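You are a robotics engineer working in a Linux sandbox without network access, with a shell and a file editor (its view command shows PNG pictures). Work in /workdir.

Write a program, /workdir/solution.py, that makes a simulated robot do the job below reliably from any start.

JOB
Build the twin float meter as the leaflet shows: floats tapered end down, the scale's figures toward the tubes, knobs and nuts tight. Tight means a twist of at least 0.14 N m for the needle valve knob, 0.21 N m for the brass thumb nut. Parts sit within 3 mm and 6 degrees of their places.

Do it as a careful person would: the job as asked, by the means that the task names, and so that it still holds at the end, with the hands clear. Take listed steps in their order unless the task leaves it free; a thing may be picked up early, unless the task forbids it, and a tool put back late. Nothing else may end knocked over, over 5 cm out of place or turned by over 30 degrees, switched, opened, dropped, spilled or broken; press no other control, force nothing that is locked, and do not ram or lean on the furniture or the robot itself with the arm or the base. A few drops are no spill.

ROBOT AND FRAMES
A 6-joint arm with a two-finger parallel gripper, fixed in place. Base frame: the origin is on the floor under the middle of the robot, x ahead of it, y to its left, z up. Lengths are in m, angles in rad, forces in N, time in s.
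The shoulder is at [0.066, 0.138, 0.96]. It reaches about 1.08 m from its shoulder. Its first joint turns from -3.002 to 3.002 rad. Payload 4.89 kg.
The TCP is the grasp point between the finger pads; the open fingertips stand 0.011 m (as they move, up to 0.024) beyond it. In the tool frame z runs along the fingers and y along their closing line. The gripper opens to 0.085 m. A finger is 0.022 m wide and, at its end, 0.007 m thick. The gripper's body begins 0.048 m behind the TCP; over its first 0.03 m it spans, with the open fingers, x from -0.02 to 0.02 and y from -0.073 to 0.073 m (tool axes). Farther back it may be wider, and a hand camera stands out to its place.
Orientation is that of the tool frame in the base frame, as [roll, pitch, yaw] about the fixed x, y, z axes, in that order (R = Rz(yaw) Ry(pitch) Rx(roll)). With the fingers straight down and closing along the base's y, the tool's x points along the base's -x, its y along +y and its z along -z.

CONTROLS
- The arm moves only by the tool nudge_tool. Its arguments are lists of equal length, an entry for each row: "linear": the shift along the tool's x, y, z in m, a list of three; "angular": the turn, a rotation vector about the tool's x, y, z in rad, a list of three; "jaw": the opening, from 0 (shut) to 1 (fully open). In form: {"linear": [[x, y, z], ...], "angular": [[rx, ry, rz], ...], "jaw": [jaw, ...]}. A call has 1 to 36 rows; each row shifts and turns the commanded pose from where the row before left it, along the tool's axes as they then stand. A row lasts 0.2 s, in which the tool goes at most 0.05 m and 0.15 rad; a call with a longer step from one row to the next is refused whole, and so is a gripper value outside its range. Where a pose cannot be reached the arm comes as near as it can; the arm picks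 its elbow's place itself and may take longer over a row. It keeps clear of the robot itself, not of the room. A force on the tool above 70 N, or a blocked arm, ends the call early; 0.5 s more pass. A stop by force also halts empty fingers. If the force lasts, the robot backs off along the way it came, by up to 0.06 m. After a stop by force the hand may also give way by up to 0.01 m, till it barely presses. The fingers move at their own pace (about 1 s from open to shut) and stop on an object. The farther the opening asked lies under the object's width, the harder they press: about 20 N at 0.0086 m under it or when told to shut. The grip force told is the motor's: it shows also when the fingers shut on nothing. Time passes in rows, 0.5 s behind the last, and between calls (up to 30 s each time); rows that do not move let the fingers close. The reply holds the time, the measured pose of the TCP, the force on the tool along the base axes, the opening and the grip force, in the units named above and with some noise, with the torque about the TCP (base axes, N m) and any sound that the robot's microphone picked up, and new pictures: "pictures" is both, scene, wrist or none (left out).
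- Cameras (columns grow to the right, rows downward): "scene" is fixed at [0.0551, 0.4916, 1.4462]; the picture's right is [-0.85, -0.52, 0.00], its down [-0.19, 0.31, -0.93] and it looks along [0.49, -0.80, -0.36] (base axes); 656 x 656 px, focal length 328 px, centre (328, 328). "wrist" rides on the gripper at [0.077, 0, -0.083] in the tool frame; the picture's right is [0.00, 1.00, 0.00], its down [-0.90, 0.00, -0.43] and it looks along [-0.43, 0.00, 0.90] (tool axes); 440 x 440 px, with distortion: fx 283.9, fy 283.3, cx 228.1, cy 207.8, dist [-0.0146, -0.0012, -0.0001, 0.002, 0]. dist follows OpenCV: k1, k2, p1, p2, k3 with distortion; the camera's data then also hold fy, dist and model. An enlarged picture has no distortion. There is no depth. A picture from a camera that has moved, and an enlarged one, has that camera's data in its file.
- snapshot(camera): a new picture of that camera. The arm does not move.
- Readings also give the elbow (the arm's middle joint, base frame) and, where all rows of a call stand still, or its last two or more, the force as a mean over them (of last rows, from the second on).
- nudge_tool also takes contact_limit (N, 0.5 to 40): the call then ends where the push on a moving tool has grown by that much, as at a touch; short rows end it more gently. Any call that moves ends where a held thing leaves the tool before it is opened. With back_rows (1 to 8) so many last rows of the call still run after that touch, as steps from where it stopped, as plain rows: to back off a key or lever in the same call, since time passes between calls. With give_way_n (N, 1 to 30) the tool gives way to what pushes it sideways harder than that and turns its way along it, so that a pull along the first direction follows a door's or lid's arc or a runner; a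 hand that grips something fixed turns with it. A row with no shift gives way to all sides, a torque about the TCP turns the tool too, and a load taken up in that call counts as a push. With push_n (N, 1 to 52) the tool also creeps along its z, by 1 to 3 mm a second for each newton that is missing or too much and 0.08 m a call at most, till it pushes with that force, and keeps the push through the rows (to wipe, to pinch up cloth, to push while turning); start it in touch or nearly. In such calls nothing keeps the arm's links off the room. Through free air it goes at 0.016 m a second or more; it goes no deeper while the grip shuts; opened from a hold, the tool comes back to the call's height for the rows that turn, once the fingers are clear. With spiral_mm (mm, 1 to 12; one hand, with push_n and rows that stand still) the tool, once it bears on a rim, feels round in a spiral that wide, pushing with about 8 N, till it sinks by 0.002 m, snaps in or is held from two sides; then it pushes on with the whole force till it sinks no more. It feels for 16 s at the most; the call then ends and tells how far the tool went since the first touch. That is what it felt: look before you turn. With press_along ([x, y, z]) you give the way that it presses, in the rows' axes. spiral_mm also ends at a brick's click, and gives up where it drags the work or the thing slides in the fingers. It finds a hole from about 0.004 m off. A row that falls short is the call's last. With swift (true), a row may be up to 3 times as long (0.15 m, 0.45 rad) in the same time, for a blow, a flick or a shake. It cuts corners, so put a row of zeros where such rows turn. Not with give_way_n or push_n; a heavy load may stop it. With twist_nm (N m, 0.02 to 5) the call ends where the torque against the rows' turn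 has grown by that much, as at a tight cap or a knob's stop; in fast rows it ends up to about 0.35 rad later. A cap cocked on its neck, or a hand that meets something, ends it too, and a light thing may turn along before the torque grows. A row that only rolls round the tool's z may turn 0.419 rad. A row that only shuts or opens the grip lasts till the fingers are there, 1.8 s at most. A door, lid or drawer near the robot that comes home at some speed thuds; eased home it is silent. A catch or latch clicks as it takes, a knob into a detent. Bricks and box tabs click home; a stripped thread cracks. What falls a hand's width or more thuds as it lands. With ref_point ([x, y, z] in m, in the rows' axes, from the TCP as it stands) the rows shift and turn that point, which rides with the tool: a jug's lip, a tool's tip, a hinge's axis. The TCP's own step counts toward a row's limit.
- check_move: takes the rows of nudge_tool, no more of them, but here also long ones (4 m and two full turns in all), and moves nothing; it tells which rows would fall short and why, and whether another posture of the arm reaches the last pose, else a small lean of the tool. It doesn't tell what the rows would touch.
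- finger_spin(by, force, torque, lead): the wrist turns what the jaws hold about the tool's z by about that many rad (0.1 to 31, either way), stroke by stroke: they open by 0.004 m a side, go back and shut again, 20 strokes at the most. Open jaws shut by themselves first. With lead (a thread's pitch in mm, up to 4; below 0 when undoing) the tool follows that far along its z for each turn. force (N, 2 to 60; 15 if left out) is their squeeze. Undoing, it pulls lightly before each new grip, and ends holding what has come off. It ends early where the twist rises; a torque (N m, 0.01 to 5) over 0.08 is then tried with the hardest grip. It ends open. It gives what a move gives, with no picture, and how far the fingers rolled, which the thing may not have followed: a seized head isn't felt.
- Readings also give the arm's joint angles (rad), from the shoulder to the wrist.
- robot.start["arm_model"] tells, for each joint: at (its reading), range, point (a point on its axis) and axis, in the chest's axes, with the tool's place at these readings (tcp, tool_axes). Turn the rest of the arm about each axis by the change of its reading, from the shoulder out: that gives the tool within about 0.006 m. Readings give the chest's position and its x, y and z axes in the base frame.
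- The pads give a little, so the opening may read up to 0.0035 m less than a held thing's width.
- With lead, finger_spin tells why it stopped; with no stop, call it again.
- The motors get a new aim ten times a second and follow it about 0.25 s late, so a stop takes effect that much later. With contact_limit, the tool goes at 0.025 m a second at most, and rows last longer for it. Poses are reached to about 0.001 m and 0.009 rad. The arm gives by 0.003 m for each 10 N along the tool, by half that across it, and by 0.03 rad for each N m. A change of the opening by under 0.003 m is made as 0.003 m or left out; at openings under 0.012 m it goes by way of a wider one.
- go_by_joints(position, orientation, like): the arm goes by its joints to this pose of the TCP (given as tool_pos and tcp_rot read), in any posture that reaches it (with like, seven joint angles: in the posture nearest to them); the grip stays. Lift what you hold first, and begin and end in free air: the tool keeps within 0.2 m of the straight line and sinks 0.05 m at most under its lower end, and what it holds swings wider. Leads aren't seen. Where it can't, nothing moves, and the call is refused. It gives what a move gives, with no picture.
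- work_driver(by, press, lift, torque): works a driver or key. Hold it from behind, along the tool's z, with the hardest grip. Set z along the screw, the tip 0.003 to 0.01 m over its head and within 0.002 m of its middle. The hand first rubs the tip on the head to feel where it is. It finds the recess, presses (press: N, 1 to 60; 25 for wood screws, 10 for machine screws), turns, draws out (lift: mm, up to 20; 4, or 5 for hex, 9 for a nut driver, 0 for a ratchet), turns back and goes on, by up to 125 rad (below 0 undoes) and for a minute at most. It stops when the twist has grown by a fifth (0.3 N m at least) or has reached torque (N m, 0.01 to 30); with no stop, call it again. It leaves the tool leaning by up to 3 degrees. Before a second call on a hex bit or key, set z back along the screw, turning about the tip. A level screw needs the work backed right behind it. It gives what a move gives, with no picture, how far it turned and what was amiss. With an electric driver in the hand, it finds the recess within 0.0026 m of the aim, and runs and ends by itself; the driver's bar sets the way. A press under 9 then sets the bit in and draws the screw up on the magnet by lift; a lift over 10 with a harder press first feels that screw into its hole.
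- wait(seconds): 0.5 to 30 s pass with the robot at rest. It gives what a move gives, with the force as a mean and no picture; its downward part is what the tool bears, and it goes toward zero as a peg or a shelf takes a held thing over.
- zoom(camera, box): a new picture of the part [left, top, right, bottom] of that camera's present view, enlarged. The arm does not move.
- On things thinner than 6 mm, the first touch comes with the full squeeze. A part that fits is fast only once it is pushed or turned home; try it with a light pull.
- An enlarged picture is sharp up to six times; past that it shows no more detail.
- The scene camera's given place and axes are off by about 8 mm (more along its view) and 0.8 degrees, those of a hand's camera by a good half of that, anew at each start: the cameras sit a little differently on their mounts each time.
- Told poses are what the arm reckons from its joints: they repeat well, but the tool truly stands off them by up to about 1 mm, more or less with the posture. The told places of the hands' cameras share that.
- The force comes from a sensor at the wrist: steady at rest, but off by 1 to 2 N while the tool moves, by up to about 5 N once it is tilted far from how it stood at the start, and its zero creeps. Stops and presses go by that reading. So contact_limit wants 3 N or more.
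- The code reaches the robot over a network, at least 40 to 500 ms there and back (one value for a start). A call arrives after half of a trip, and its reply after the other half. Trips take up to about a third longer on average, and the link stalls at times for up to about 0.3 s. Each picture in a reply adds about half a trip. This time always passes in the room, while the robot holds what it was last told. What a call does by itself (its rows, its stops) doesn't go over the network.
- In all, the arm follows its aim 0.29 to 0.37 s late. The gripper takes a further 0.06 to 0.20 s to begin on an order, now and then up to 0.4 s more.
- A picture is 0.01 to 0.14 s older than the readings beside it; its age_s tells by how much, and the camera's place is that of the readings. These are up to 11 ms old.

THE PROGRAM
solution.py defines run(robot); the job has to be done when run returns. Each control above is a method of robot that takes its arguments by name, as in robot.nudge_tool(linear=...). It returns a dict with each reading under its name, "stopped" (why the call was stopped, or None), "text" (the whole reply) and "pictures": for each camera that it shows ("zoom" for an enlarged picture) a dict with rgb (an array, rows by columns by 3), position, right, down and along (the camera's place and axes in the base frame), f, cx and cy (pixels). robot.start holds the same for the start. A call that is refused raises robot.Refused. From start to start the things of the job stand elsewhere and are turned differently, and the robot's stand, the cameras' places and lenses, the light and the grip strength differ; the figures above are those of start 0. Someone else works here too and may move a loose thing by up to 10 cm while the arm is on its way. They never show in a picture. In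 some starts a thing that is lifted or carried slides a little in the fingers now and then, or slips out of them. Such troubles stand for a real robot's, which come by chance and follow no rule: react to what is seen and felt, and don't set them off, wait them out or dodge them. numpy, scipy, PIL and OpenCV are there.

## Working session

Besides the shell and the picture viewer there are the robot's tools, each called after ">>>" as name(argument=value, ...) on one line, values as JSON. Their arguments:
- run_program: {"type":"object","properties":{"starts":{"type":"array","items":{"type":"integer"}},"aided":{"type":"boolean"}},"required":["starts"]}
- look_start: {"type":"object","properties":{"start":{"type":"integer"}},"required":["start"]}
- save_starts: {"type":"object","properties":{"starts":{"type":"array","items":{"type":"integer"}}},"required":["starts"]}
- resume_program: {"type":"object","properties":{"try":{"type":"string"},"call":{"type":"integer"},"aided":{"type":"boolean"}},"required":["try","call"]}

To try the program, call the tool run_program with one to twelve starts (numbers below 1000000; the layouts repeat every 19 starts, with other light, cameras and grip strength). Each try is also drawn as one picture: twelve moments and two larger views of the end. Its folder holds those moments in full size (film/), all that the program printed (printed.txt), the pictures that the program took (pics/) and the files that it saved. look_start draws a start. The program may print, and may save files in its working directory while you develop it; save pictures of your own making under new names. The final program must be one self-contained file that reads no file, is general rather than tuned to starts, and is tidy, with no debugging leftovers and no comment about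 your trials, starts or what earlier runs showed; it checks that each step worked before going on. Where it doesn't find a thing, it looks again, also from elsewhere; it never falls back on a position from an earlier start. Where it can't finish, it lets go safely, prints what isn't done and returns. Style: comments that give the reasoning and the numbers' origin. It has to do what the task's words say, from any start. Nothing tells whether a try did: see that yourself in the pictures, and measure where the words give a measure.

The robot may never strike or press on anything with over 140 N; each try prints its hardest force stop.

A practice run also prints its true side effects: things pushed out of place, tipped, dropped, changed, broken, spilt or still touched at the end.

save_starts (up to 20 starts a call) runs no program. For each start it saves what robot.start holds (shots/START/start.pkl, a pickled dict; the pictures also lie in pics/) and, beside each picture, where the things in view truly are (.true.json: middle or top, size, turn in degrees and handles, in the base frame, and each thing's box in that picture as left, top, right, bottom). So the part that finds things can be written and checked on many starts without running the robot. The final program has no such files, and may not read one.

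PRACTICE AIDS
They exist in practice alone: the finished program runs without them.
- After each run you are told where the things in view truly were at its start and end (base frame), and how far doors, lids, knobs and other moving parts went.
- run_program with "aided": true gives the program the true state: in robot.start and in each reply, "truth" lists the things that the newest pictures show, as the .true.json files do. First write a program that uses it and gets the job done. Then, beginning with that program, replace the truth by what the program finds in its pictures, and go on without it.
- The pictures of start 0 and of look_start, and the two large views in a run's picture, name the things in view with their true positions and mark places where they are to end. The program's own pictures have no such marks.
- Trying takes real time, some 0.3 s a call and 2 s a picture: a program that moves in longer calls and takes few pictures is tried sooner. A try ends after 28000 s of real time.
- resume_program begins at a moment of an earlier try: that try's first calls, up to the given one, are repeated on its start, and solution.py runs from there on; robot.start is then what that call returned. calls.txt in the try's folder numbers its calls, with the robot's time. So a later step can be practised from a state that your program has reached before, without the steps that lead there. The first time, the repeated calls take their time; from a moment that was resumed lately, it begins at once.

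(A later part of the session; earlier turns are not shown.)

```bash
cd /workdir && for s in 114 122 127; do echo "=== $s"; grep -E "TROUBLE|FAILED|FOUND|shove|touch (above|down)|no slot|slot above|Traceback|DONE|SHORT" runs/022_start$s/log.txt | cut -c1-190 | head -60; done
```

```text
=== 114
   303  124 ===== shove narrow float stop [([-120.0, -131.0, 10.0], 0)]
   321  129 shove [28.7, 40.9, 0.0] [-0.7, 0.1, 0.1] [-0.7 -0.2  0.4]
   332  135 FOUND ([-93.0, -90.0, 10.0], 0) true [([-94.0, -90.0, 10.0], 0)]
   332  135 ===== shove head block [([256.0, -75.0, 12.0], 0)]
   347  140 shove [-8.4, 18.1, 0.0] [0.4, 0.3, -0.1] [-0.6  0.7  1. ]
   359  146 FOUND ([255.0, -75.0, 12.0], 0) true [([254.0, -75.0, 12.0], 0)]
   384  155 TROUBLE dropped on purpose []
   407  165 FOUND ([154.0, 30.0, 17.0], 99) true [([153.0, 30.0, 18.0], 98)]
   441  171 touch down True [0.5, 0.3, -3.4] 1.6 [ 1.2 -0.8  2.4]
   459  176 SHORT [-0.0, -0.1, 35.5] [ 0. -0.  0.] clock: 459.2
   459  176 TROUBLE the arm was stopped on its way: it fell short of its aim []
   462  178 SHORT [-0.0, 0.1, 35.7] [ 0. -0.  0.] clock: 462.4
   470  179 SHORT [0.0, 0.0, 71.9] [0. 0. 0.] clock: 470.4
   491  187 FOUND ([51.0, -152.0, 53.0], 12) true [([49.0, -162.0, 52.0], 0)]
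   547  206 slot above -0.2
   570  219 TROUBLE dropped on purpose
   594  229 FOUND ([60.0, -116.0, 9.0], 81) true [([60.0, -116.0, 9.0], 82)]
   632  234 touch down True [0.3, -0.2, -5.7] 2.0 [-0.5  0.7  1.5]
   641  238 SHORT [3.7, -3.0, 0.3] [ 0.07  0.04 -0.01] clock: 641.1
   641  238 TROUBLE the arm was stopped on its way: it fell short of its aim []
   644  240 SHORT [0.9, -1.2, 15.1] [ 0.03  0.01 -0.  ] clock: 644.4
   652  241 SHORT [-0.1, 0.2, 69.8] [0. 0. 0.] clock: 652.3
   660  242 SHORT [0.0, 0.0, 71.4] [0. 0. 0.] clock: 660.2
   684  252 FOUND ([52.0, -113.0, 8.0], 81) true [([50.0, -114.0, 9.0], 82)]
   722  257 touch down True [0.1, 0.5, -5.6] 2.0 [0.3 1.4 1.1]
   730  261 SHORT [3.8, -3.1, 0.1] [ 0.08  0.04 -0.01] clock: 730.4
   730  261 TROUBLE the arm was stopped on its way: it fell short of its aim []
   734  263 SHORT [2.0, -1.5, 20.3] [ 0.04  0.02 -0.  ] clock: 733.7
   742  264 SHORT [0.1, -0.2, 69.4] [ 0.  0. -0.] clock: 741.6
   750  265 SHORT [0.0, 0.0, 71.4] [0. 0. 0.] clock: 749.5
   774  275 FOUND ([65.0, -129.0, 2.0], 90) true [([64.0, -128.0, 2.0], 90)]
   796  280 touch down False [-0.5, -0.4, -3.1] 2.0 [0.1 1.1 1.5]
   802  283 TROUBLE there is no room to put it down []
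   838  297 FOUND ([66.0, -130.0, 2.0], 90) true [([65.0, -130.0, 2.0], 90)]
   863  302 touch down True [0.1, 0.2, -3.8] 2.0 [0.3 1.4 3.8]
   889  317 FOUND ([62.0, -160.0, 2.0], 90) true [([61.0, -160.0, 2.0], 90)]
   906  322 touch down False [0.3, 0.1, -2.9] 2.0 [0.8 0.7 1.4]
   934  342 TROUBLE the meter's base wasn't found again []
   998  374 FOUND ([-27.0, -107.0, 22.0], 67) true [([-28.0, -107.0, 22.0], 67)]
  1017  379 touch down True [0.2, 0.1, -4.3] 1.9 [0.2 1.  1.3]
  1047  392 slot above 15.1
  1075  405 slot above 0.2
  1240  529 FOUND None true [([-0.0, -18.0, 76.0], 0)]
  1240  529 FAILED scale plate it wasn't found
  1270  539 TROUBLE dropped on purpose []
  1298  551 FOUND ([59.0, -214.0, 2.0], 90) true [([58.0, -214.0, 2.0], 90)]
  1315  556 touch down False [-0.2, -0.5, -3.3] 2.0 [0.3 0.5 1.2]
  1321  559 TROUBLE there is no room to put it down []
  1363  575 FOUND ([59.0, -214.0, 2.0], 90) true [([58.0, -214.0, 2.0], 90)]
  1380  580 touch down False [-0.2, -0.2, -3.3] 2.0 [0.4 0.6 1.4]
  1386  583 TROUBLE there is no room to put it down []
  1426  599 FOUND ([60.0, -213.0, 2.0], 90) true [([59.0, -214.0, 2.0], 90)]
  1443  604 touch down False [0.0, 0.1, -3.3] 2.0 [-0.1  0.9  1.5]
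  1449  607 TROUBLE there is no room to put it down []
  1490  623 FOUND ([60.0, -213.0, 2.0], 90) true [([60.0, -213.0, 2.0], 90)]
  1507  628 touch down False [0.4, 0.3, -3.1] 2.0 [-0.1  0.4  0.8]
  1512  631 TROUBLE there is no room to put it down []
  1553  647 FOUND ([60.0, -212.0, 2.0], 90) true [([60.0, -213.0, 2.0], 90)]
  1570  652 touch down False [-0.3, -0.0, -3.0] 2.0 [0.2 0.8 1.1]
  1575  655 TROUBLE there is no room to put it down []
=== 122
   247  102 ===== shove wide float stop [([-278.0, -200.0, 10.0], 0)]
   262  107 shove [18.8, 6.8, 0.0] [-0.4, 0.8, 0.6] [-0.6  0.3  0.3]
   274  113 FOUND ([-261.0, -194.0, 10.0], 0) true [([-261.0, -194.0, 10.0], 0)]
   274  113 ===== shove narrow float [([-249.0, 25.0, 15.0], 0), ([-174.0, 65.0, 14.0], 0)]
   292  119 shove [-38.3, -32.1, 0.0] [-1.2, -0.2, 0.2] [-0.9 -0.4 -1. ]
   310  129 FOUND ([-261.0, 18.0, 10.0], 90) true [([-261.0, 18.0, 10.0], 89), ([-174.0, 65.0, 14.0], 0)]
   337  139 TROUBLE dropped on purpose []
   348  145 FOUND ([-90.0, -161.0, 52.0], 0) true [([-90.0, -161.0, 52.0], 0)]
   392  166 slot above -0.0
   415  179 TROUBLE dropped on purpose
   486  225 FOUND ([25.0, -124.0, 40.0], 90) true [([25.0, -125.0, 40.0], 90)]
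   508  231 shove [-20.0, -0.0, 0.0] [0.1, -0.1, -0.4] [-1.3  0.2 -0.1]
   529  241 FOUND ([10.0, -104.0, 9.0], 90) true [([10.0, -104.0, 9.0], 90)]
   556  247 shove [-47.0, -17.1, 0.0] [-0.4, 0.4, -0.0] [-1.3  0.5 -0.5]
   577  257 FOUND ([-7.0, -109.0, 2.0], 90) true [([-7.0, -109.0, 2.0], 90)]
   603  263 shove [-47.0, -17.1, 0.0] [-0.4, 0.2, 0.3] [-1.3  0.2  0.4]
   614  269 FOUND ([-38.0, -113.0, 2.0], 90) true [([-38.0, -114.0, 2.0], 90)]
   640  275 shove [47.0, -17.1, 0.0] [-0.2, -0.8, 0.7] [-0.4  0.4  0.1]
   652  281 FOUND ([-4.0, -118.0, 2.0], 90) true [([-4.0, -119.0, 2.0], 90)]
   676  286 shove [-47.0, -17.1, 0.0] [-0.1, 0.4, -0.1] [-1.5  0.4 -0.1]
   687  292 FOUND ([-36.0, -124.0, 2.0], 90) true [([-36.0, -124.0, 2.0], 90)]
   724  297 shove [47.0, -17.1, 0.0] [-0.0, 0.8, 0.7] [ 0.3 -0.2  2.6]
   736  303 FOUND ([-2.0, -132.0, 2.0], 90) true [([-2.0, -132.0, 2.0], 90)]
   761  308 touch down False [-0.2, 0.3, -3.3] 2.1 [-0.7  0.2  0.7]
   767  311 TROUBLE there is no room to put it down []
   802  325 FOUND ([-2.0, -132.0, 2.0], 90) true [([-2.0, -132.0, 2.0], 90)]
   826  330 touch down False [-0.3, -0.4, -3.5] 2.1 [-0.7  0.2  0. ]
   831  333 TROUBLE there is no room to put it down []
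   865  347 FOUND ([-2.0, -131.0, 2.0], 90) true [([-2.0, -131.0, 2.0], 90)]
   889  352 touch down False [-0.2, 0.2, -3.5] 2.1 [-1.1  0.8  0.6]
   894  355 TROUBLE there is no room to put it down []
   926  369 FOUND ([-2.0, -131.0, 2.0], 90) true [([-2.0, -131.0, 2.0], 90)]
   945  374 touch down True [0.1, -0.9, -4.1] 2.1 [-0.8  1.   3.1]
   975  389 FOUND ([-100.0, -159.0, 2.0], 90) true [([-100.0, -160.0, 2.0], 90)]
   992  394 touch down False [0.5, -0.4, -3.2] 2.0 [-0.9  1.3  0.9]
   997  397 TROUBLE there is no room to put it down []
  1030  411 FOUND ([-99.0, -159.0, 2.0], 90) true [([-99.0, -159.0, 2.0], 90)]
  1045  416 touch down True [0.4, -0.5, -3.5] 2.0 [-0.9  1.7  3. ]
  1074  436 TROUBLE the meter's base wasn't found again []
  1125  462 FAILED scale plate the meter's base wasn't found again
  1150  474 TROUBLE dropped on purpose []
  1161  480 FOUND ([-103.0, -161.0, 51.0], 0) true [([-103.0, -162.0, 52.0], 0)]
  1213  509 slot above -0.8
  1242  524 TROUBLE dropped on purpose
  1268  536 FOUND ([-71.0, -152.0, 51.0], 0) true [([-70.0, -153.0, 52.0], 0)]
  1322  565 slot above -0.8
  1341  577 TROUBLE dropped on purpose
  1362  587 FOUND ([-3.0, -119.0, 10.0], 100) true [([-3.0, -119.0, 11.0], 100)]
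  1385  592 touch down True [-0.4, -0.0, -4.8] 1.9 [-0.5  0.1  0.6]
  1400  599 touch above the rim 13.3
  1406  602 TROUBLE it slipped out of the fingers []
  1433  614 FOUND ([-103.0, -190.0, 2.0], 90) true [([-103.0, -190.0, 2.0], 90)]
  1452  619 touch down False [0.3, -0.2, 0.2] 2.1 [-0.3  0.8  1. ]
  1456  621 SHORT [0.4, -0.8, 11.3] [ 0.   -0.01  0.  ] clock: 1456.1
  1459  622 TROUBLE the fingers shut to 0 mm []
  1461  623 SHORT [-0.6, 0.6, -11.8] [0. 0. 0.] clock: 1461.1
  1475  629 FOUND ([-104.0, -190.0, 2.0], 90) true [([-104.0, -190.0, 2.0], 90)]
  1494  634 touch down False [-0.2, -0.5, -0.3] 2.1 [-0.4  1.7  1.8]
  1500  637 TROUBLE the fingers shut to 0 mm []
  1514  644 FOUND ([-104.0, -190.0, 2.0], 90) true [([-104.0, -190.0, 2.0], 90)]
=== 127
   257  110 ===== shove narrow float stop [([-168.0, -142.0, 14.0], 0)]
   271  115 shove [-35.3, 35.4, 0.0] [-0.8, 0.4, -0.6] [0.2 0.1 0.1]
   281  121 FOUND ([-204.0, -110.0, 14.0], 0) true [([-203.0, -111.0, 14.0], 0)]
   281  121 ===== shove head block [([241.0, -37.0, 12.0], 0)]
   301  127 shove [21.1, -45.3, 0.0] [-0.7, 0.4, -0.4] [ 0.2 -0.9  0.1]
   322  137 FOUND ([239.0, -48.0, 13.0], 0) true [([240.0, -49.0, 12.0], 0)]
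   350  146 TROUBLE dropped on purpose []
   371  156 FOUND ([199.0, -41.0, 22.0], 90) true [([199.0, -42.0, 22.0], 90)]
   396  161 touch down True [0.4, -0.3, -4.9] 1.6 [-0.4 -2.2  0.2]
   432  176 slot above -5.3
   461  186 slot above -4.9
   490  197 slot above 1.8
   515  207 FOUND ([276.0, 135.0, 9.0], 97) true [([276.0, 134.0, 9.0], 98)]
   543  212 touch down True [0.5, -0.4, -4.9] 2.1 [ 0.3  0.2 -0.3]
   557  217 TROUBLE the arm was stopped on its way: stopped in row 4: the held thing left the tool; the commanded pose is now the measured one []
   580  227 FOUND ([75.0, -154.0, 2.0], 90) true [([76.0, -155.0, 2.0], 90)]
   601  232 touch down False [0.2, 0.1, -2.5] 2.0 [-0.3 -1.   0.2]
   629  252 TROUBLE the meter's base wasn't found again []
   658  269 FOUND ([81.0, -159.0, 2.0], 90) true [([81.0, -160.0, 2.0], 90)]
   679  274 touch down False [-0.1, -0.0, -2.5] 2.0 [-0.1 -0.7  0.7]
   703  289 FOUND ([81.0, -160.0, 2.0], 90) true [([81.0, -160.0, 2.0], 90)]
   726  294 touch down False [-0.5, 0.1, -2.4] 2.0 [ 0.  -0.7  0.1]
   755  314 TROUBLE the meter's base wasn't found again []
   848  376 FOUND ([-72.0, -179.0, 2.0], 90) true [([-72.0, -180.0, 2.0], 90)]
   861  381 touch down False [0.6, 0.2, -2.5] 2.0 [0.3 0.1 0.1]
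   886  396 FOUND ([81.0, -159.0, 2.0], 90) true [([81.0, -160.0, 2.0], 90)]
   904  401 touch down False [0.5, 0.1, -2.5] 2.0 [-0.1 -0.8  0.1]
   927  416 FOUND ([80.0, -161.0, 2.0], 90) true [([81.0, -162.0, 2.0], 90)]
   945  421 touch down False [0.4, -0.0, -2.6] 2.0 [ 0.1 -0.8  0.7]
   967  436 FOUND ([80.0, -159.0, 2.0], 90) true [([81.0, -160.0, 2.0], 90)]
   985  441 touch down False [0.2, -0.3, -2.4] 2.0 [ 0.3 -0.7  0.8]
   997  447 SHORT [1.0, -0.8, 21.1] [-0.02 -0.03  0.  ] clock: 997.1
   997  447 TROUBLE the arm was stopped on its way: it fell short of its aim []
  1000  449 SHORT [0.9, -0.4, 15.6] [-0.01 -0.    0.  ] clock: 1000.2
  1008  450 SHORT [0.1, -0.2, 70.4] [0. 0. 0.] clock: 1008.0
  1016  451 SHORT [0.0, 0.0, 71.8] [0. 0. 0.] clock: 1015.9
  1036  461 FOUND ([82.0, -124.0, 2.0], 90) true [([83.0, -124.0, 2.0], 90)]
  1053  466 touch down False [-0.2, -0.8, -2.3] 2.0 [-0.1  0.2  0.2]
  1079  486 TROUBLE the meter's base wasn't found again []
  1169  548 FOUND ([-89.0, -158.0, 2.0], 90) true [([-88.0, -158.0, 2.0], 90)]
  1184  553 touch down False [0.6, -0.3, -2.4] 2.0 [0.5 0.5 0.8]
  1210  573 TROUBLE the meter's base wasn't found again []
  1250  600 FAILED scale plate the meter's base wasn't found again
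  1273  612 TROUBLE dropped on purpose []
  1292  622 FOUND ([60.0, -213.0, 4.0], 95) true [([61.0, -213.0, 5.0], 94)]
  1306  627 touch down False [0.5, 0.1, -2.2] 1.7 [-0.4 -2.4  0.6]
  1318  631 SHORT [-1.0, 2.7, -0.8] [-0.11  0.16  0.12] clock: 1317.8
  1318  631 TROUBLE the arm was stopped on its way: it fell short of its aim []
  1321  633 SHORT [-0.4, 1.2, 11.3] [-0.03  0.04  0.03] clock: 1320.9
  1322  634 SHORT [-0.5, 1.1, 11.4] [-0.03  0.04  0.03] clock: 1321.8
  1330  635 SHORT [0.0, 0.0, 71.5] [0. 0. 0.] clock: 1329.6
  1343  641 FOUND ([77.0, -164.0, 55.0], 0) true [([77.0, -165.0, 56.0], 0)]
  1370  654 touch above the rim 9.5
  1391  665 touch above the rim 10.9
  1432  688 slot above -0.8
  1461  703 SHORT [0.9, -0.4, 11.4] [-0.   -0.01  0.01] clock: 1461.0
  1461  703 TROUBLE dropped on purpose
  1585  765 FOUND ([188.0, 22.0, 63.0], 14) true [([189.0, 21.0, 64.0], 14)]
  1628  784 no slot end
  1649  794 touch above the rim 8.8
```

```bash
cd /workdir && cat dev/p90_job.py dev/x_drop.py dev/x_plates.py; wc -l dev/p*.py
```

```text
# ------------------------------------------------------------------- the job

class Step:
    """A part's place on the base (mm): the height of its foot when it is let go, how far below the
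    rim that is, and how much farther it then drops or is screwed down."""

    def __init__(self, kind, x, y, z, depth, drop=0):
        self.kind, self.release, self.depth = kind, at_mm(x, y, z), depth
        self.end = self.release.shifted(-(THREADS[kind].travel if kind in THREADS else drop * MM) * EZ)


# In the leaflet's order; the wide tube is on the left. The heights were felt out with the parts.
STEPS = ([Step(KNOB, s * PORT_X, PORT_Y, 46.7, 2.6) for s in (-1, 1)]
         + [Step(kind, s * SOCKET_X, TUBE_LINE, *heights)
            for kinds, heights in (((WIDE_BUSH, NARROW_BUSH), (32, 8)), ((WIDE_TUBE, NARROW_TUBE), (40, 10)),
                                   ((WIDE_FLOAT, NARROW_FLOAT), (132, 8, 92)), ((WIDE_STOP, NARROW_STOP), (132, 8)))
            for s, kind in zip((-1, 1), kinds)]
         + [Step(SCALE, 0, BACK_SLOT, 24, 16), Step(GUARD, 0, FRONT_SLOT, 24, 16), Step(HEAD, 0, TUBE_LINE, 152, 32)]
         + [Step(NUT, s * ROD_X, TUBE_LINE, 175.9, 8) for s in (-1, 1)])

TOLERANCE = 3 * MM


class Job:
    ROUNDS = 12  # moves and new attempts for one part

    def __init__(self, robot):
        self.world = World(robot)
        self.world.parts = [Part(step.kind) for step in STEPS]
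        self.finder = Finder(self.world)
        self.hands = Hands(self.world, self.finder)
        self.done = 0

    def mount(self, part, pose):
        part.on_base = pose
        self.world.move_base(self.world.base.pose)

    def glance(self, part, step):
        """Whether the part shows at its end place, from where the hand is."""
        end = self.world.base.pose @ step.end
        view = self.finder.eyes.zoom(end(part.shape.middle), part.shape.size + 0.03)
        keep("check", self.world, views=[view], part=part.name, pose=end)  #D
        pose = self.finder.mounted_pose([view], part, [end])
        return pose is not None and pose.p[2] - end.p[2] < TOLERANCE

    def examine(self, part, step):
        """How far above its end place close looks from two sides show the part; infinite if they don't show it."""
        self.finder.find_base()
        end = self.world.base.pose @ step.end
        way = step.release.p[2] + step.depth * MM - step.end.p[2]
        views = []
        for aside in (0.6, -0.6):
            with contextlib.suppress(NoWay):
                views.append(self.finder.eyes.look(end(part.shape.middle) + way / 2 * EZ, part.shape.size + way + 0.03,
                                                   self.finder.front + aside, 0.8, 0.32))
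        keep("examine", self.world, views=views, part=part.name, pose=end)  #D
        pose = self.finder.mounted_pose(views, part, [end.shifted(up * EZ) for up in np.arange(0, way + 3 * MM, 5 * MM)])
        return np.inf if pose is None else pose.p[2] - end.p[2]

    def locate(self, part, step, last_seen):
        """Finds a part anew, if it can. Lost at its seat, it may have gone in, wholly or part of the way."""
        end = self.world.base.pose @ step.end
        near = last_seen is not None and np.linalg.norm((last_seen - end.p)[:2]) < 0.04
        above = self.examine(part, step) if near else np.inf
        if above < TOLERANCE + (THREADS[part.kind].travel if part.kind in THREADS else 0):
            self.mount(part, step.end)
        elif np.isfinite(above):
            part.pose = self.world.base.pose @ step.end.shifted(above * EZ)
        else:
            self.finder.find(part, last_seen)
        return part.pose is not None

    def finish(self, part, step):
        if part.kind in THREADS:
            self.mount(part, step.release)
            with Screwing(self.hands, part) as screwing:
                screwing.screw_in()
                if part.kind is KNOB:
                    screwing.tighten()
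        self.mount(part, step.end)
        if not self.glance(part, step) and self.examine(part, step) > TOLERANCE:
            raise NotSeen("it isn't seen in its place")

    def fit_part(self, step):
        world, seat = self.world, Seat([step.kind], step.release, self.world.base, step.depth)
        part = min((p for p in world.parts if p.kind is step.kind and p.on_base is None),
                   key=lambda p: np.inf if p.pose is None else np.linalg.norm(p.middle - seat.pose.p))
        last_seen, complaint = None, Trouble("it took too many moves")
        world.attitude = world.base.pose.R
        for _ in range(self.ROUNDS):
            if part.pose is None and not self.locate(part, step, last_seen):
                if not isinstance(complaint, NotSeen):
                    raise Trouble("it wasn't found")
                # It was felt to go in and it lies nowhere else, so other parts only hide it.
                return self.mount(part, step.end)
            try:
                if part.on_base is not None or self.hands.advance(part, seat):
                    return self.finish(part, step)
                last_seen = part.middle
            except Trouble as trouble:
                complaint = trouble
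                print(f"{part.name}: {complaint}")
                say("TROUBLE", complaint, heard(world.arm))  #D
                part.on_base = None
                last_seen = self.hands.recover(part)
            world.attitude, part.pose = part.pose.R, None
        raise complaint

    def work_on(self, nut, action):
        for attempts_left in (2, 1, 0):
            try:
                with Screwing(self.hands, nut) as screwing:
                    return action(screwing)
            except Trouble as trouble:
                print(f"{nut.name}: {trouble}")
                say("TROUBLE", trouble)  #D
                self.world.arm.rise(STANDOFF)
                if not attempts_left:
                    raise
            finally:  #D
                nut_truth(self)  #D

    def tighten_nuts(self):
        """One nut alone would lever the head up over the nearer tube, so they are drawn down by turns."""
        first, second = (part for part in self.world.parts if part.kind is NUT)
        for nut in (first, second):
            self.work_on(nut, lambda screwing: screwing.wring(0.1))
        for nut in (first, second, first):
            self.work_on(nut, Screwing.tighten)

    def run(self):
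        self.finder.find_fixtures()
        report(self)  #D
        for step in STEPS:
            say("=====", step.kind.name)  #D
            self.fit_part(step)
            self.done += 1
        nut_truth(self)  #D
        self.tighten_nuts()


def run(robot):
    robot = Spy(robot)  #D
    job = Job(robot)
    try:
        job.run()
    except (Trouble, robot.Refused) as trouble:
        print(f"Stopped: {trouble}.")
        print("Not done: " + ", ".join([step.kind.name for step in STEPS[job.done:]] + ["tightening the nuts"]))
    job.world.arm.rise(0.08)
    finale(job)  #D
# stress: lets go of parts on the way, in the layouts of DROPS
import os
DROP=dict(on=False,rng=None,due=None)
_pass=World.pass_through
def pass_through(self,corners,**o):
    if self.held is not None and DROP['due'] is not None:
        poses=[q for a,b in zip(corners,corners[1:]) for q in self.arm.linkage.way(a,b,0.04,0.14)]
        if DROP['due']<len(poses):
            arm=self.arm;k=DROP['due'];DROP['due']=None
            arm.follow(poses[:k+1],rest=0);P=arm.pose@self.in_hand
            say('DROP',self.held.name,'from',np.round(self.base.pose.local(P.p)/MM).tolist())
            arm.set_gap(min(arm.gap+6*MM,FULL_GAP));arm.set_gap(0)
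            raise Trouble('dropped on purpose')
        DROP['due']-=len(poses)
    _pass(self,corners,**o)
World.pass_through=pass_through
NEEDS={2:[4,6,8,12,13,14],3:[5,7,9,12,13,14],4:[6,8,12,13,14],5:[7,9,12,13,14],8:[12,13,14],9:[12,13,14],12:[13,14]}
_jobrun=Job.run
def jobrun(self):
    n=layout(self.world.robot);say('layout',n,os.getcwd())
    if n not in DROPS: return _jobrun(self)
    rng=np.random.default_rng(int(self.world.robot.start['pictures']['wrist']['rgb'].sum())+SEED)
    Screwing.__enter__=lambda s:s;Screwing.__exit__=lambda s,*a:None;Screwing.screw_in=Screwing.tighten=lambda s:None
    for s in STEPS:
        if s.kind in THREADS: s.end=s.release
    CAP[0]=DROPCAP;self.finder.find_fixtures();report(self);skip=set()
    for i,step in enumerate(STEPS):
        if i in skip: continue
        say('=====',step.kind.name);big=step.kind.plate or step.kind is HEAD
        DROP['due']=int(rng.integers(0,22 if step.kind.plate else 16)) if rng.random()<(0.9 if big else PDROP) else None
        try: self.fit_part(step);self.done+=1
        except Trouble as e:
            say('FAILED',step.kind.name,e);skip|=set(NEEDS.get(i,[]));DROP['due']=None
            for p in [p for p in self.world.parts if p.kind is step.kind and p.pose is None][:1]: self.world.parts.remove(p)
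Job.run=jobrun
_find=Finder.find
def find(self,part,last_seen=None):
    _find(self,part,last_seen)
    c=[t for t in SPY[0].T.values() if part.name in t['name']];B=self.world.base.pose
    say('FOUND',None if part.pose is None else (np.round(B.local(part.middle)/MM).tolist(),round(np.degrees(angle(part.pose.axis,EZ)))),'true',[(np.round(B.local(t['centre'])/MM).tolist(),t['tilt']) for t in c])
Finder.find=find
# stress: plates only, dropped again and again; some forced shoves
def truth_of(name,B): return [(np.round(B.local(t['centre'])/MM).tolist(),t['tilt']) for t in SPY[0].T.values() if name in t['name']]
def jobrun(self):
    n=layout(self.world.robot);say('layout',n)
    if n not in DROPS: return _jobrun(self)
    w,h,f=self.world,self.hands,self.finder
    rng=np.random.default_rng(int(w.robot.start['pictures']['wrist']['rgb'].sum())+SEED)
    CAP[0]=DROPCAP;f.find_fixtures();report(self)
    for kind in [(WIDE_STOP,NARROW_FLOAT),(NUT,WIDE_BUSH),(NARROW_STOP,HEAD)][int(rng.integers(3))]:
        p=[p for p in w.parts if p.kind is kind][0];say('===== shove',kind.name,truth_of(kind.name,w.base.pose))
        try: h.shove(p)
        except Trouble as e: say('TROUBLE',e)
        last=p.middle;p.pose=None;f.find(p,last)
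    for step in STEPS[10:12]:
        p=[p for p in w.parts if p.kind is step.kind][0];t0=SPY[0].clock
        for cycle in range(5):
            say('=====',step.kind.name,cycle);DROP['due']=int(rng.integers(0,20))
            try:
                if p.on_base is not None:
                    p.on_base=None
                    try:
                        h.advance(p,h.stopovers(p)[0]);last=p.middle
                    except Trouble as e: say('TROUBLE',e);last=h.recover(p)
                    w.attitude,p.pose=p.pose.R,None;DROP['due']=None;f.find(p,last)
                self.fit_part(step);self.done+=1
            except Trouble as e:
                say('FAILED',step.kind.name,e);DROP['due']=None
                if p.pose is None: w.parts.remove(p)
                break
            if SPY[0].clock-t0>DROPCAP*0.36: break
Job.run=jobrun
   263 dev/p10_geom.py
   220 dev/p20_models.py
   248 dev/p30_vision.py
   178 dev/p40_arm.py
   203 dev/p50_world.py
   177 dev/p60_grips.py
   310 dev/p65_recognise.py
    51 dev/p70_eyes.py
   102 dev/p75_fixtures.py
   262 dev/p80_finder.py
   310 dev/p85_hands.py
   160 dev/p88_screwing.py
   153 dev/p90_job.py
  2637 total
```

```bash
cd /workdir && cat dev/p40_arm.py dev/p50_world.py
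```

```text
# ------------------------------------------------------------------- the arm

FULL_GAP = 85 * MM
STILL = np.zeros(3)


def fingertip(gap):
    """How far the fingertips stand beyond the TCP: the fingers swing on links of 57.5 mm."""
    return float(np.sqrt(57.5 ** 2 - (gap / MM / 2 - 5.5) ** 2) - 33) * MM


def shell(outline, half_width, spacing):
    """Points all over a slab whose (y, z) outline is given; it reaches half_width(z) to each side."""
    outline = np.array(outline, np.float32)
    rim = np.concatenate([np.linspace(a, b, int(np.linalg.norm(b - a) / spacing) + 1, endpoint=False)
                          for a, b in zip(outline, np.roll(outline, -1, 0))])
    low, high = outline.min(0), outline.max(0)
    face = [(y, z) for y in np.arange(low[0], high[0], spacing) for z in np.arange(low[1], high[1], spacing)
            if cv2.pointPolygonTest(outline, (float(y), float(z)), True) > spacing / 2]
    points = [(s * half_width(z), y, z) for y, z in face for s in (-1, 1)]
    for y, z in rim:
        points += [(x, y, z) for x in np.linspace(-half_width(z), half_width(z), int(2 * half_width(z) / spacing) + 2)]
    return np.array(points)


@functools.lru_cache(None)
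def gripper_balls(gap_mm):
    """The hand's surface as small balls (x, y, z, radius) in the tool frame, at an opening.

    The sizes come from the task's figures and from pictures of the hand. Where the balls lie
    far apart, or the sizes are less sure, their radius makes up for it.
    """
    face, tip = gap_mm / 2, fingertip(gap_mm * MM) / MM
    knuckle = np.interp(gap_mm, (0, 40, 85), (63, 69, 72)), np.interp(gap_mm, (0, 40, 85), (-66, -77, -90))
    finger = [
        (shell([(face, tip), (face + 7, tip), (face + 7, tip - 38), (face, tip - 38)], lambda z: 11, 2.5), 0.0),
        (shell([(face + 7, tip - 7), (face + 13, tip - 7), (face + 28, tip - 40), (face + 7, tip - 40)],
               lambda z: 7.5, 3.5), 0.5),
        (shell([(face, tip - 40), (face + 28, tip - 40), (face + 35, tip - 53), knuckle, (45, -104), (0, -104), (0, -48)],
               lambda z: np.interp(z, (-70, -40, -30), (19.5, 18, 13.5)), 6), 1.5)]
    pieces = [(points * [1, s, 1], radius) for points, radius in finger for s in (-1, 1)]
    pieces.append((np.concatenate([circle(0, 0, z, 35, 28).points / MM for z in range(-180, -90, 10)]), 4.0))
    for near, far, low, high, half in ((66, 96, -119, -88, 20), (35, 66, -119, -92, 14), (-55, -32, -123, -87, 16)):
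        block = shell([(near, low), (far, low), (far, high), (near, high)], lambda z, half=half: half, 6)
        pieces.append((block[:, [1, 0, 2]], 2.0))
    return np.concatenate([np.c_[points, np.full(len(points), radius)] for points, radius in pieces]) * MM


class Linkage:
    """The arm's joints: after the first, three parallel axes, then an offset wrist."""
    STRETCH = 0.25  # the least bend of the elbow that is used: a straight arm can't follow a line
    RESERVE = 0.08  # of each joint's range
    FOLD = 2.5  # of the fifth joint: from 2.6 rad on the camera may meet the forearm
    # How far the first joint can turn, by the shoulder's angle, before the forearm meets the pedestal's mast.
    MAST = (-0.1, 0.2, 0.5, 0.8), (-1.8, -1.86, -1.86, -1.92)

    def __init__(self, start):
        model = start["arm_model"]
        point, axis = np.array(model["point"]), np.array(model["axis"])
        self.root = start["chest position"] + point[0]
        self.upper, self.fore = (np.linalg.norm(np.cross(point[b] - point[a], axis[1])) for a, b in ((1, 3), (3, 4)))
        self.side = (point[5] - point[0]) @ axis[1]
        self.offset = abs((point[6] - point[5]) @ axis[5])
        self.hand = (model["tcp"] - point[5]) @ axis[6]
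        self.low, self.high = np.delete(model["range"], 2, 0).T + [[self.RESERVE], [-self.RESERVE]]
        self.low[2], self.high[4] = self.STRETCH, self.FOLD

    def wrist(self, position, z):
        """The wrist's middle, the first joint's angle, the parallel axes and the wrist's offset."""
        middle = position - self.hand * z
        out = middle - self.root
        azimuth = np.arctan2(out[1], out[0]) - np.arcsin(min(self.side / np.hypot(*out[:2]), 1))
        across = heading(azimuth + np.pi / 2)
        return middle, azimuth, across, unit(np.cross(z, across))

    def roll(self, pose):
        ahead = self.wrist(pose.p, pose.axis)[3]
        return float(np.arctan2(ahead @ pose.R[:, 1], -ahead @ pose.R[:, 0]))

    def rolled(self, position, z, roll):
        x = turn(z * roll) @ -self.wrist(position, z)[3]
        return Pose(position, np.c_[x, np.cross(z, x), z])

    def solve(self, pose):
        """The joint angles for a pose and balls round the forearm and wrist, or None out of reach."""
        middle, azimuth, across, ahead = self.wrist(pose.p, pose.axis)
        corner, forward = middle - self.offset * ahead, heading(azimuth)
        far, high = (corner - self.root) @ forward, corner[2] - self.root[2]
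        bend = (far ** 2 + high ** 2 - self.upper ** 2 - self.fore ** 2) / (2 * self.upper * self.fore)
        elbow = np.arccos(np.clip(bend, -1, 1))
        shoulder = np.arctan2(far, high) - np.arctan2(self.fore * np.sin(elbow), self.upper + self.fore * np.cos(elbow))
        angles = np.array([azimuth, shoulder, elbow, shoulder + elbow + np.arctan2(ahead[2], ahead @ forward),
                           angle(pose.axis, across), self.roll(pose)])
        if (angles < self.low).any() or (angles > self.high).any() or azimuth < np.interp(shoulder, *self.MAST):
            return None
        joint = self.root + self.upper * (np.sin(shoulder) * forward + np.cos(shoulder) * EZ)
        chain = [joint, corner - self.side * across, corner, middle - 0.02 * pose.axis, middle + 0.06 * pose.axis]
        centres = np.concatenate([np.linspace(a, b, 6) for a, b in zip(chain, chain[1:])])
        return angles, np.c_[centres, np.full(len(centres), 0.052)]

    def way(self, a, b, stride, swerve):
        """Poses after a up to b, on a straight line; the last joint keeps within its range."""
        tilt, rolls = swing(a.axis, b.axis), (self.roll(a), self.roll(b))
        count = int(max(np.linalg.norm(b.p - a.p) / stride,
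                        (np.linalg.norm(tilt) + abs(rolls[1] - rolls[0])) / swerve)) + 1
        return [self.rolled(a.p + t * (b.p - a.p), turn(t * tilt) @ a.axis, rolls[0] + t * (rolls[1] - rolls[0]))
                for t in np.arange(1, count + 1) / count]


class Arm:
    """Moves the tool, and keeps the latest readings.

    Rows count from the commanded pose, which isn't told; `aim` keeps track of it. Each move ends
    about 0.25 mm off it, so to plan from the measured pose would double that error.
    """
    ROWS = 36

    def __init__(self, robot):
        self.robot, self.linkage = robot, Linkage(robot.start)
        self.note(robot.start)
        self.aim, self.opening = self.pose, self.gap

    def note(self, reply):
        self.pose = Pose(reply["tool_pos"], Rotation.from_euler("xyz", reply["tcp_rot"]).as_matrix())
        self.force, self.torque = np.array(reply["wrist_force"]), np.array(reply["ft_torque"])
        self.gap, self.stopped = reply["finger_gap"], reply["stopped"]
        self.reply = reply  #D

    def send(self, rows, **options):
        """Runs rows of (shift, spin, opening), given in the tool's axes. False if it was stopped."""
        for first in range(0, len(rows), self.ROWS):
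            shifts, spins, openings = (np.array(column, float) for column in zip(*rows[first:first + self.ROWS]))
            self.note(self.robot.nudge_tool(linear=shifts.tolist(), angular=spins.tolist(),
                                            jaw=np.clip(openings / FULL_GAP, 0, 1).tolist(), **options))
            self.opening = openings[-1]
            for shift, spin in zip(shifts, spins):
                self.aim = self.aim @ Pose(shift, turn(spin))
            off = self.pose.p - self.aim.p, turn_vector(self.pose.R @ self.aim.R.T)
            if not self.stopped and (np.linalg.norm(off[0]) > 6 * MM or np.linalg.norm(off[1]) > 0.06):
                self.stopped = "it fell short of its aim"
                say("SHORT", mm(off[0]), off[1].round(2), self.reply["text"][:300])  #D
            if self.stopped:
                self.aim = self.pose
                return False
            if np.linalg.norm(self.force) < 2.5:
                self.aim = Pose(self.aim.p + off[0] / 4, turn(off[1] / 4) @ self.aim.R)
        return True

    def follow(self, poses, rest=2, **options):
        """Runs through the poses, a row each, then stands for some rows. False if it was stopped."""
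        rows = []
        for a, b in zip([self.aim] + poses, poses):
            shift, spin = b.p - a.p, turn_vector(a.R.T @ b.R)
            # A row takes 0.05 m and 0.15 rad at most.
            count = int(max(np.linalg.norm(shift) / 0.049, np.linalg.norm(spin) / 0.149)) + 1
            rows += [(shift / count @ a.R @ turn(spin * k / count), spin / count, self.opening) for k in range(count)]
        return self.send(rows + [(STILL, STILL, self.opening)] * rest, **options)

    def line(self, goal, stride=0.02, **options):
        """A straight, short move, at a stride (m) a row."""
        start, spin = self.aim, turn_vector(goal.R @ self.aim.R.T)
        count = int(max(np.linalg.norm(goal.p - start.p) / stride, np.linalg.norm(spin) / 0.1)) + 1
        return self.follow([Pose(start.p + t * (goal.p - start.p), turn(t * spin) @ start.R)
                            for t in np.arange(1, count + 1) / count], **options)

    def rise(self, by):
        return self.line(self.aim.shifted(by * EZ), 0.01)

    def settle(self):
        """Takes up the aim anew once the arm is at rest: after a stop in a quick row it swings on."""
        self.follow([])
        self.aim = self.pose

    def set_gap(self, gap):
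        self.opening = gap
        self.follow([])


# ------------------------------------------------------- what stands where

class Trouble(Exception):
    """A step didn't work; the message says what was seen or felt."""


class NoWay(Trouble):
    """The arm can't get there; nothing has moved."""


class NotSeen(Trouble):
    """A part that was felt to go into its place doesn't show there."""


class Thing:
    def __init__(self, name, shape, pose=None, coats=()):
        self.name, self.shape, self.pose, self.coats = name, shape, pose, coats

    @property
    def middle(self):
        return self.pose(self.shape.middle)

    def distance(self, points):
        return np.min([solid.distance(self.pose.local(points)) for solid in self.shape.solids], 0)

    def balls(self):
        """Balls that cover the thing, in its own frame."""
        size = self.shape.high - self.shape.low
        counts = np.ceil(size / (8 * MM)).astype(int)
        cells = (np.indices(counts).reshape(3, -1).T + 0.5) / counts
        return np.c_[self.shape.low + cells * size, np.full(len(cells), 4 * MM)]


class Part(Thing):
    def __init__(self, kind, pose=None):
        super().__init__(kind.name, kind.shape, pose, [Coat(None, kind.hull)])
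        self.kind = kind
        self.on_base = None  # once it is mounted: its pose in the base's frame
        self.turning = 0.0  # how far it has been screwed in


class Seat:
    """A pose for parts of some kinds, on a carrier or in the room, and how far (mm) below its rim that is."""

    def __init__(self, kinds, local, carrier=None, depth=0):
        self.kinds, self.local, self.carrier, self.depth = kinds, local, carrier, depth * MM

    @property
    def pose(self):
        return self.local if self.carrier is None else self.carrier.pose @ self.local


def at_mm(x, y, z):
    return Pose(np.array([x, y, z]) * MM)


def placed(balls, pose):
    return np.c_[pose(balls[:, :3]), balls[:, 3]]


class Obstacles:
    """The solids of some things, as they stand now, and the bench's top."""
    FAR = 25 * MM

    def __init__(self, things, bench_height):
        self.bench_height = bench_height
        self.solids = [(solid, thing.pose) for thing in things for solid in thing.shape.solids]
        corners = np.array([pose(box_corners(solid)) for solid, pose in self.solids]).reshape(-1, 8, 3)
        self.low, self.high = corners.min(1) - self.FAR, corners.max(1) + self.FAR

    def gaps(self, balls):
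        """The least gap of a set of balls (or of each of several sets) to each solid nearby."""
        x, y, z, radius = np.moveaxis(balls, -1, 0)
        gaps = [(z - radius).min(-1) - self.bench_height]
        low, high = np.array([[c.min(), c.max()] for c in (x, y, z)]).T
        for k in np.flatnonzero(((self.low < high) & (self.high > low)).all(1)):
            (x0, y0, _), (x1, y1, z1) = self.low[k], self.high[k]
            near = (z < z1) & (x > x0) & (x < x1) & (y > y0) & (y < y1)
            if near.any():
                solid, pose = self.solids[k]
                gap = np.full(near.shape, self.FAR)
                gap[near] = solid.distance(pose.local(balls[near][:, :3])) - radius[near]
                gaps.append(gap.min(-1))
        return np.array(gaps)

    def clearance(self, balls):
        return self.gaps(balls).min(0)

    def tops(self, points):
        """How high the things reach that stand under or over some points."""
        tops = np.full(len(points), self.bench_height)
        for (solid, pose), low, high in zip(self.solids, self.low, self.high):
            inside = solid.distance(pose.local(points * [1, 1, 0] + (low + high) / 2 * EZ)) <= 0
            tops[inside] = np.maximum(tops[inside], high[2] - self.FAR)
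        return tops

    def crowding(self, balls):
        """A cost for passing near things: about 1 for each at 1 mm, and no way at all under that."""
        gaps = self.gaps(balls)
        return np.where(gaps.min(0) < 0.8 * MM, np.inf, np.exp((MM - np.maximum(gaps, 0)) / (3 * MM)).sum(0))


class World:
    """All that is known of the bench, and the arm that moves over it."""

    def __init__(self, robot):
        self.robot, self.arm = robot, Arm(robot)
        self.bench_height = BENCH_HEIGHT
        self.base = Thing("meter base", BASE, None, BASE_COATS)
        self.things, self.parts, self.holders = [], [], []
        self.held, self.in_hand = None, None
        self.attitude = np.eye(3)  # in which the present part was last seen
        self.failed = []  # poses of the tool at which the present part couldn't be taken

    def standing(self, *but):
        return [t for t in [self.base] + self.things + self.parts
                if t.pose is not None and t is not self.held and t not in but]

    def move_base(self, pose):
        self.base.pose = pose
        for part in self.parts:
            if part.on_base is not None:
                part.pose = pose @ part.on_base

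    def obstacles(self, *but):
        return Obstacles(self.standing(*but), self.bench_height)

    def floor(self, point):
        """The height of the broad, level surface at or under a point."""
        tops = [thing.pose.p[2] + solid.high[2] for thing in self.standing() if thing.shape.opaque
                for solid in thing.shape.solids if isinstance(solid, Box) and min((solid.high - solid.low)[:2]) > 0.1
                and solid.distance(np.r_[thing.pose.local(point)[:2], solid.high[2]]) <= 0]
        return max([self.bench_height] + [top for top in tops if top < point[2] + 3 * MM])

    def moving_balls(self):
        balls = gripper_balls(round(self.arm.gap / MM))
        return balls if self.held is None else np.r_[balls, placed(self.held.balls(), self.in_hand)]

    def clearance(self, pose, balls, obstacles):
        """Of the hand and the arm at a pose of the tool; below zero also where it is out of reach."""
        posture = self.arm.linkage.solve(pose)
        return -1.0 if posture is None else obstacles.clearance(np.r_[placed(balls, pose), posture[1]])

    def climb(self, pose, height, balls):
        """Corner poses from a pose up to a height. Near the mast the arm swings away from it. Where the
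        reach ends, the hand leans toward the robot about its lowest point, and then is drawn toward it."""
        linkage = self.arm.linkage
        line = [pose.shifted(up * EZ) for up in np.linspace(0, max(height - pose.p[2], 0), 25)]
        straight = next((p for p in line[::-1] if linkage.solve(p) is not None), pose)
        top, inward = line[-1], unit((linkage.root - pose.p) * [1, 1, 0])
        away = max(linkage.MAST[1]) + 0.05 - linkage.wrist(top.p, top.axis)[1]
        if away > 0:
            top = top.turned(away * EZ, linkage.root)
        foot = min(top(balls[::5, :3]), key=lambda point: point[2])
        for k in range(24):
            if linkage.solve(top) is not None:
                break
            moved = top.turned(0.05 * np.cross(EZ, inward), foot) if k < 6 else top.shifted(0.015 * inward)
            top = linkage.rolled(moved.p, moved.axis, linkage.roll(top))
        return [pose, straight, top]

    def route(self, goal, balls):
        """Corner poses of the lowest clear way to the goal: those up and across, and those down again.

        Nothing on the bench overhangs, so straight up and down are clear wherever their ends are.
        """
        start, way = self.arm.aim, self.arm.linkage.way
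        obstacles = self.obstacles()
        for height in np.arange(min(start.p[2], goal.p[2]), max(start.p[2], goal.p[2]) + 0.3, 0.025):
            up, down = self.climb(start, height, balls), self.climb(goal, height, balls)
            legs = [(up[2], down[2], 15 * MM)] + [(a, b, np.clip(self.clearance(a, balls, obstacles) / 2, 0, 15 * MM))
                                                  for _, a, b in (up, down) if a is not b]
            if all(self.clearance(pose, balls, obstacles) > room
                   for a, b, room in legs for pose in way(a, b, 0.02, 0.12) + [a] * (a is up[2])):
                return up + down[2:], down[::-1]
        raise NoWay("no clear way for the arm")

    def travel(self, goal, gap=None):
        """Goes to a pose by a clear way; on top of it the fingers take on a new opening, if one is given."""
        if self.held is not None:
            # The part may have slid in the fingers, so it comes down slowly and stops at a touch.
            across, down = self.route(goal, self.moving_balls())
            self.pass_through(across)
            self.pass_through(down, contact_limit=8)
        elif gap is None or abs(gap - self.arm.gap) < 1.5 * MM:
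            across, down = self.route(goal, self.moving_balls())
            self.pass_through(across + down[1:])
        else:
            across, down = self.route(goal, np.r_[self.moving_balls(), gripper_balls(round(gap / MM))])
            self.pass_through(across)
            self.arm.set_gap(gap)
            self.pass_through(down)

    def pass_through(self, corners, **options):
        poses = []
        for a, b in zip(corners, corners[1:]):
            if np.linalg.norm(b.p - a.p) > 0.1 * MM or not np.allclose(a.R, b.R, atol=1e-3):
                # The arm follows late and cuts corners, so it stands a row at each.
                poses += self.arm.linkage.way(a, b, 0.04, 0.14) + [b]
        if poses and not self.arm.follow(poses, rest=1, **options):
            raise Trouble(f"the arm was stopped on its way: {self.arm.stopped}")
```

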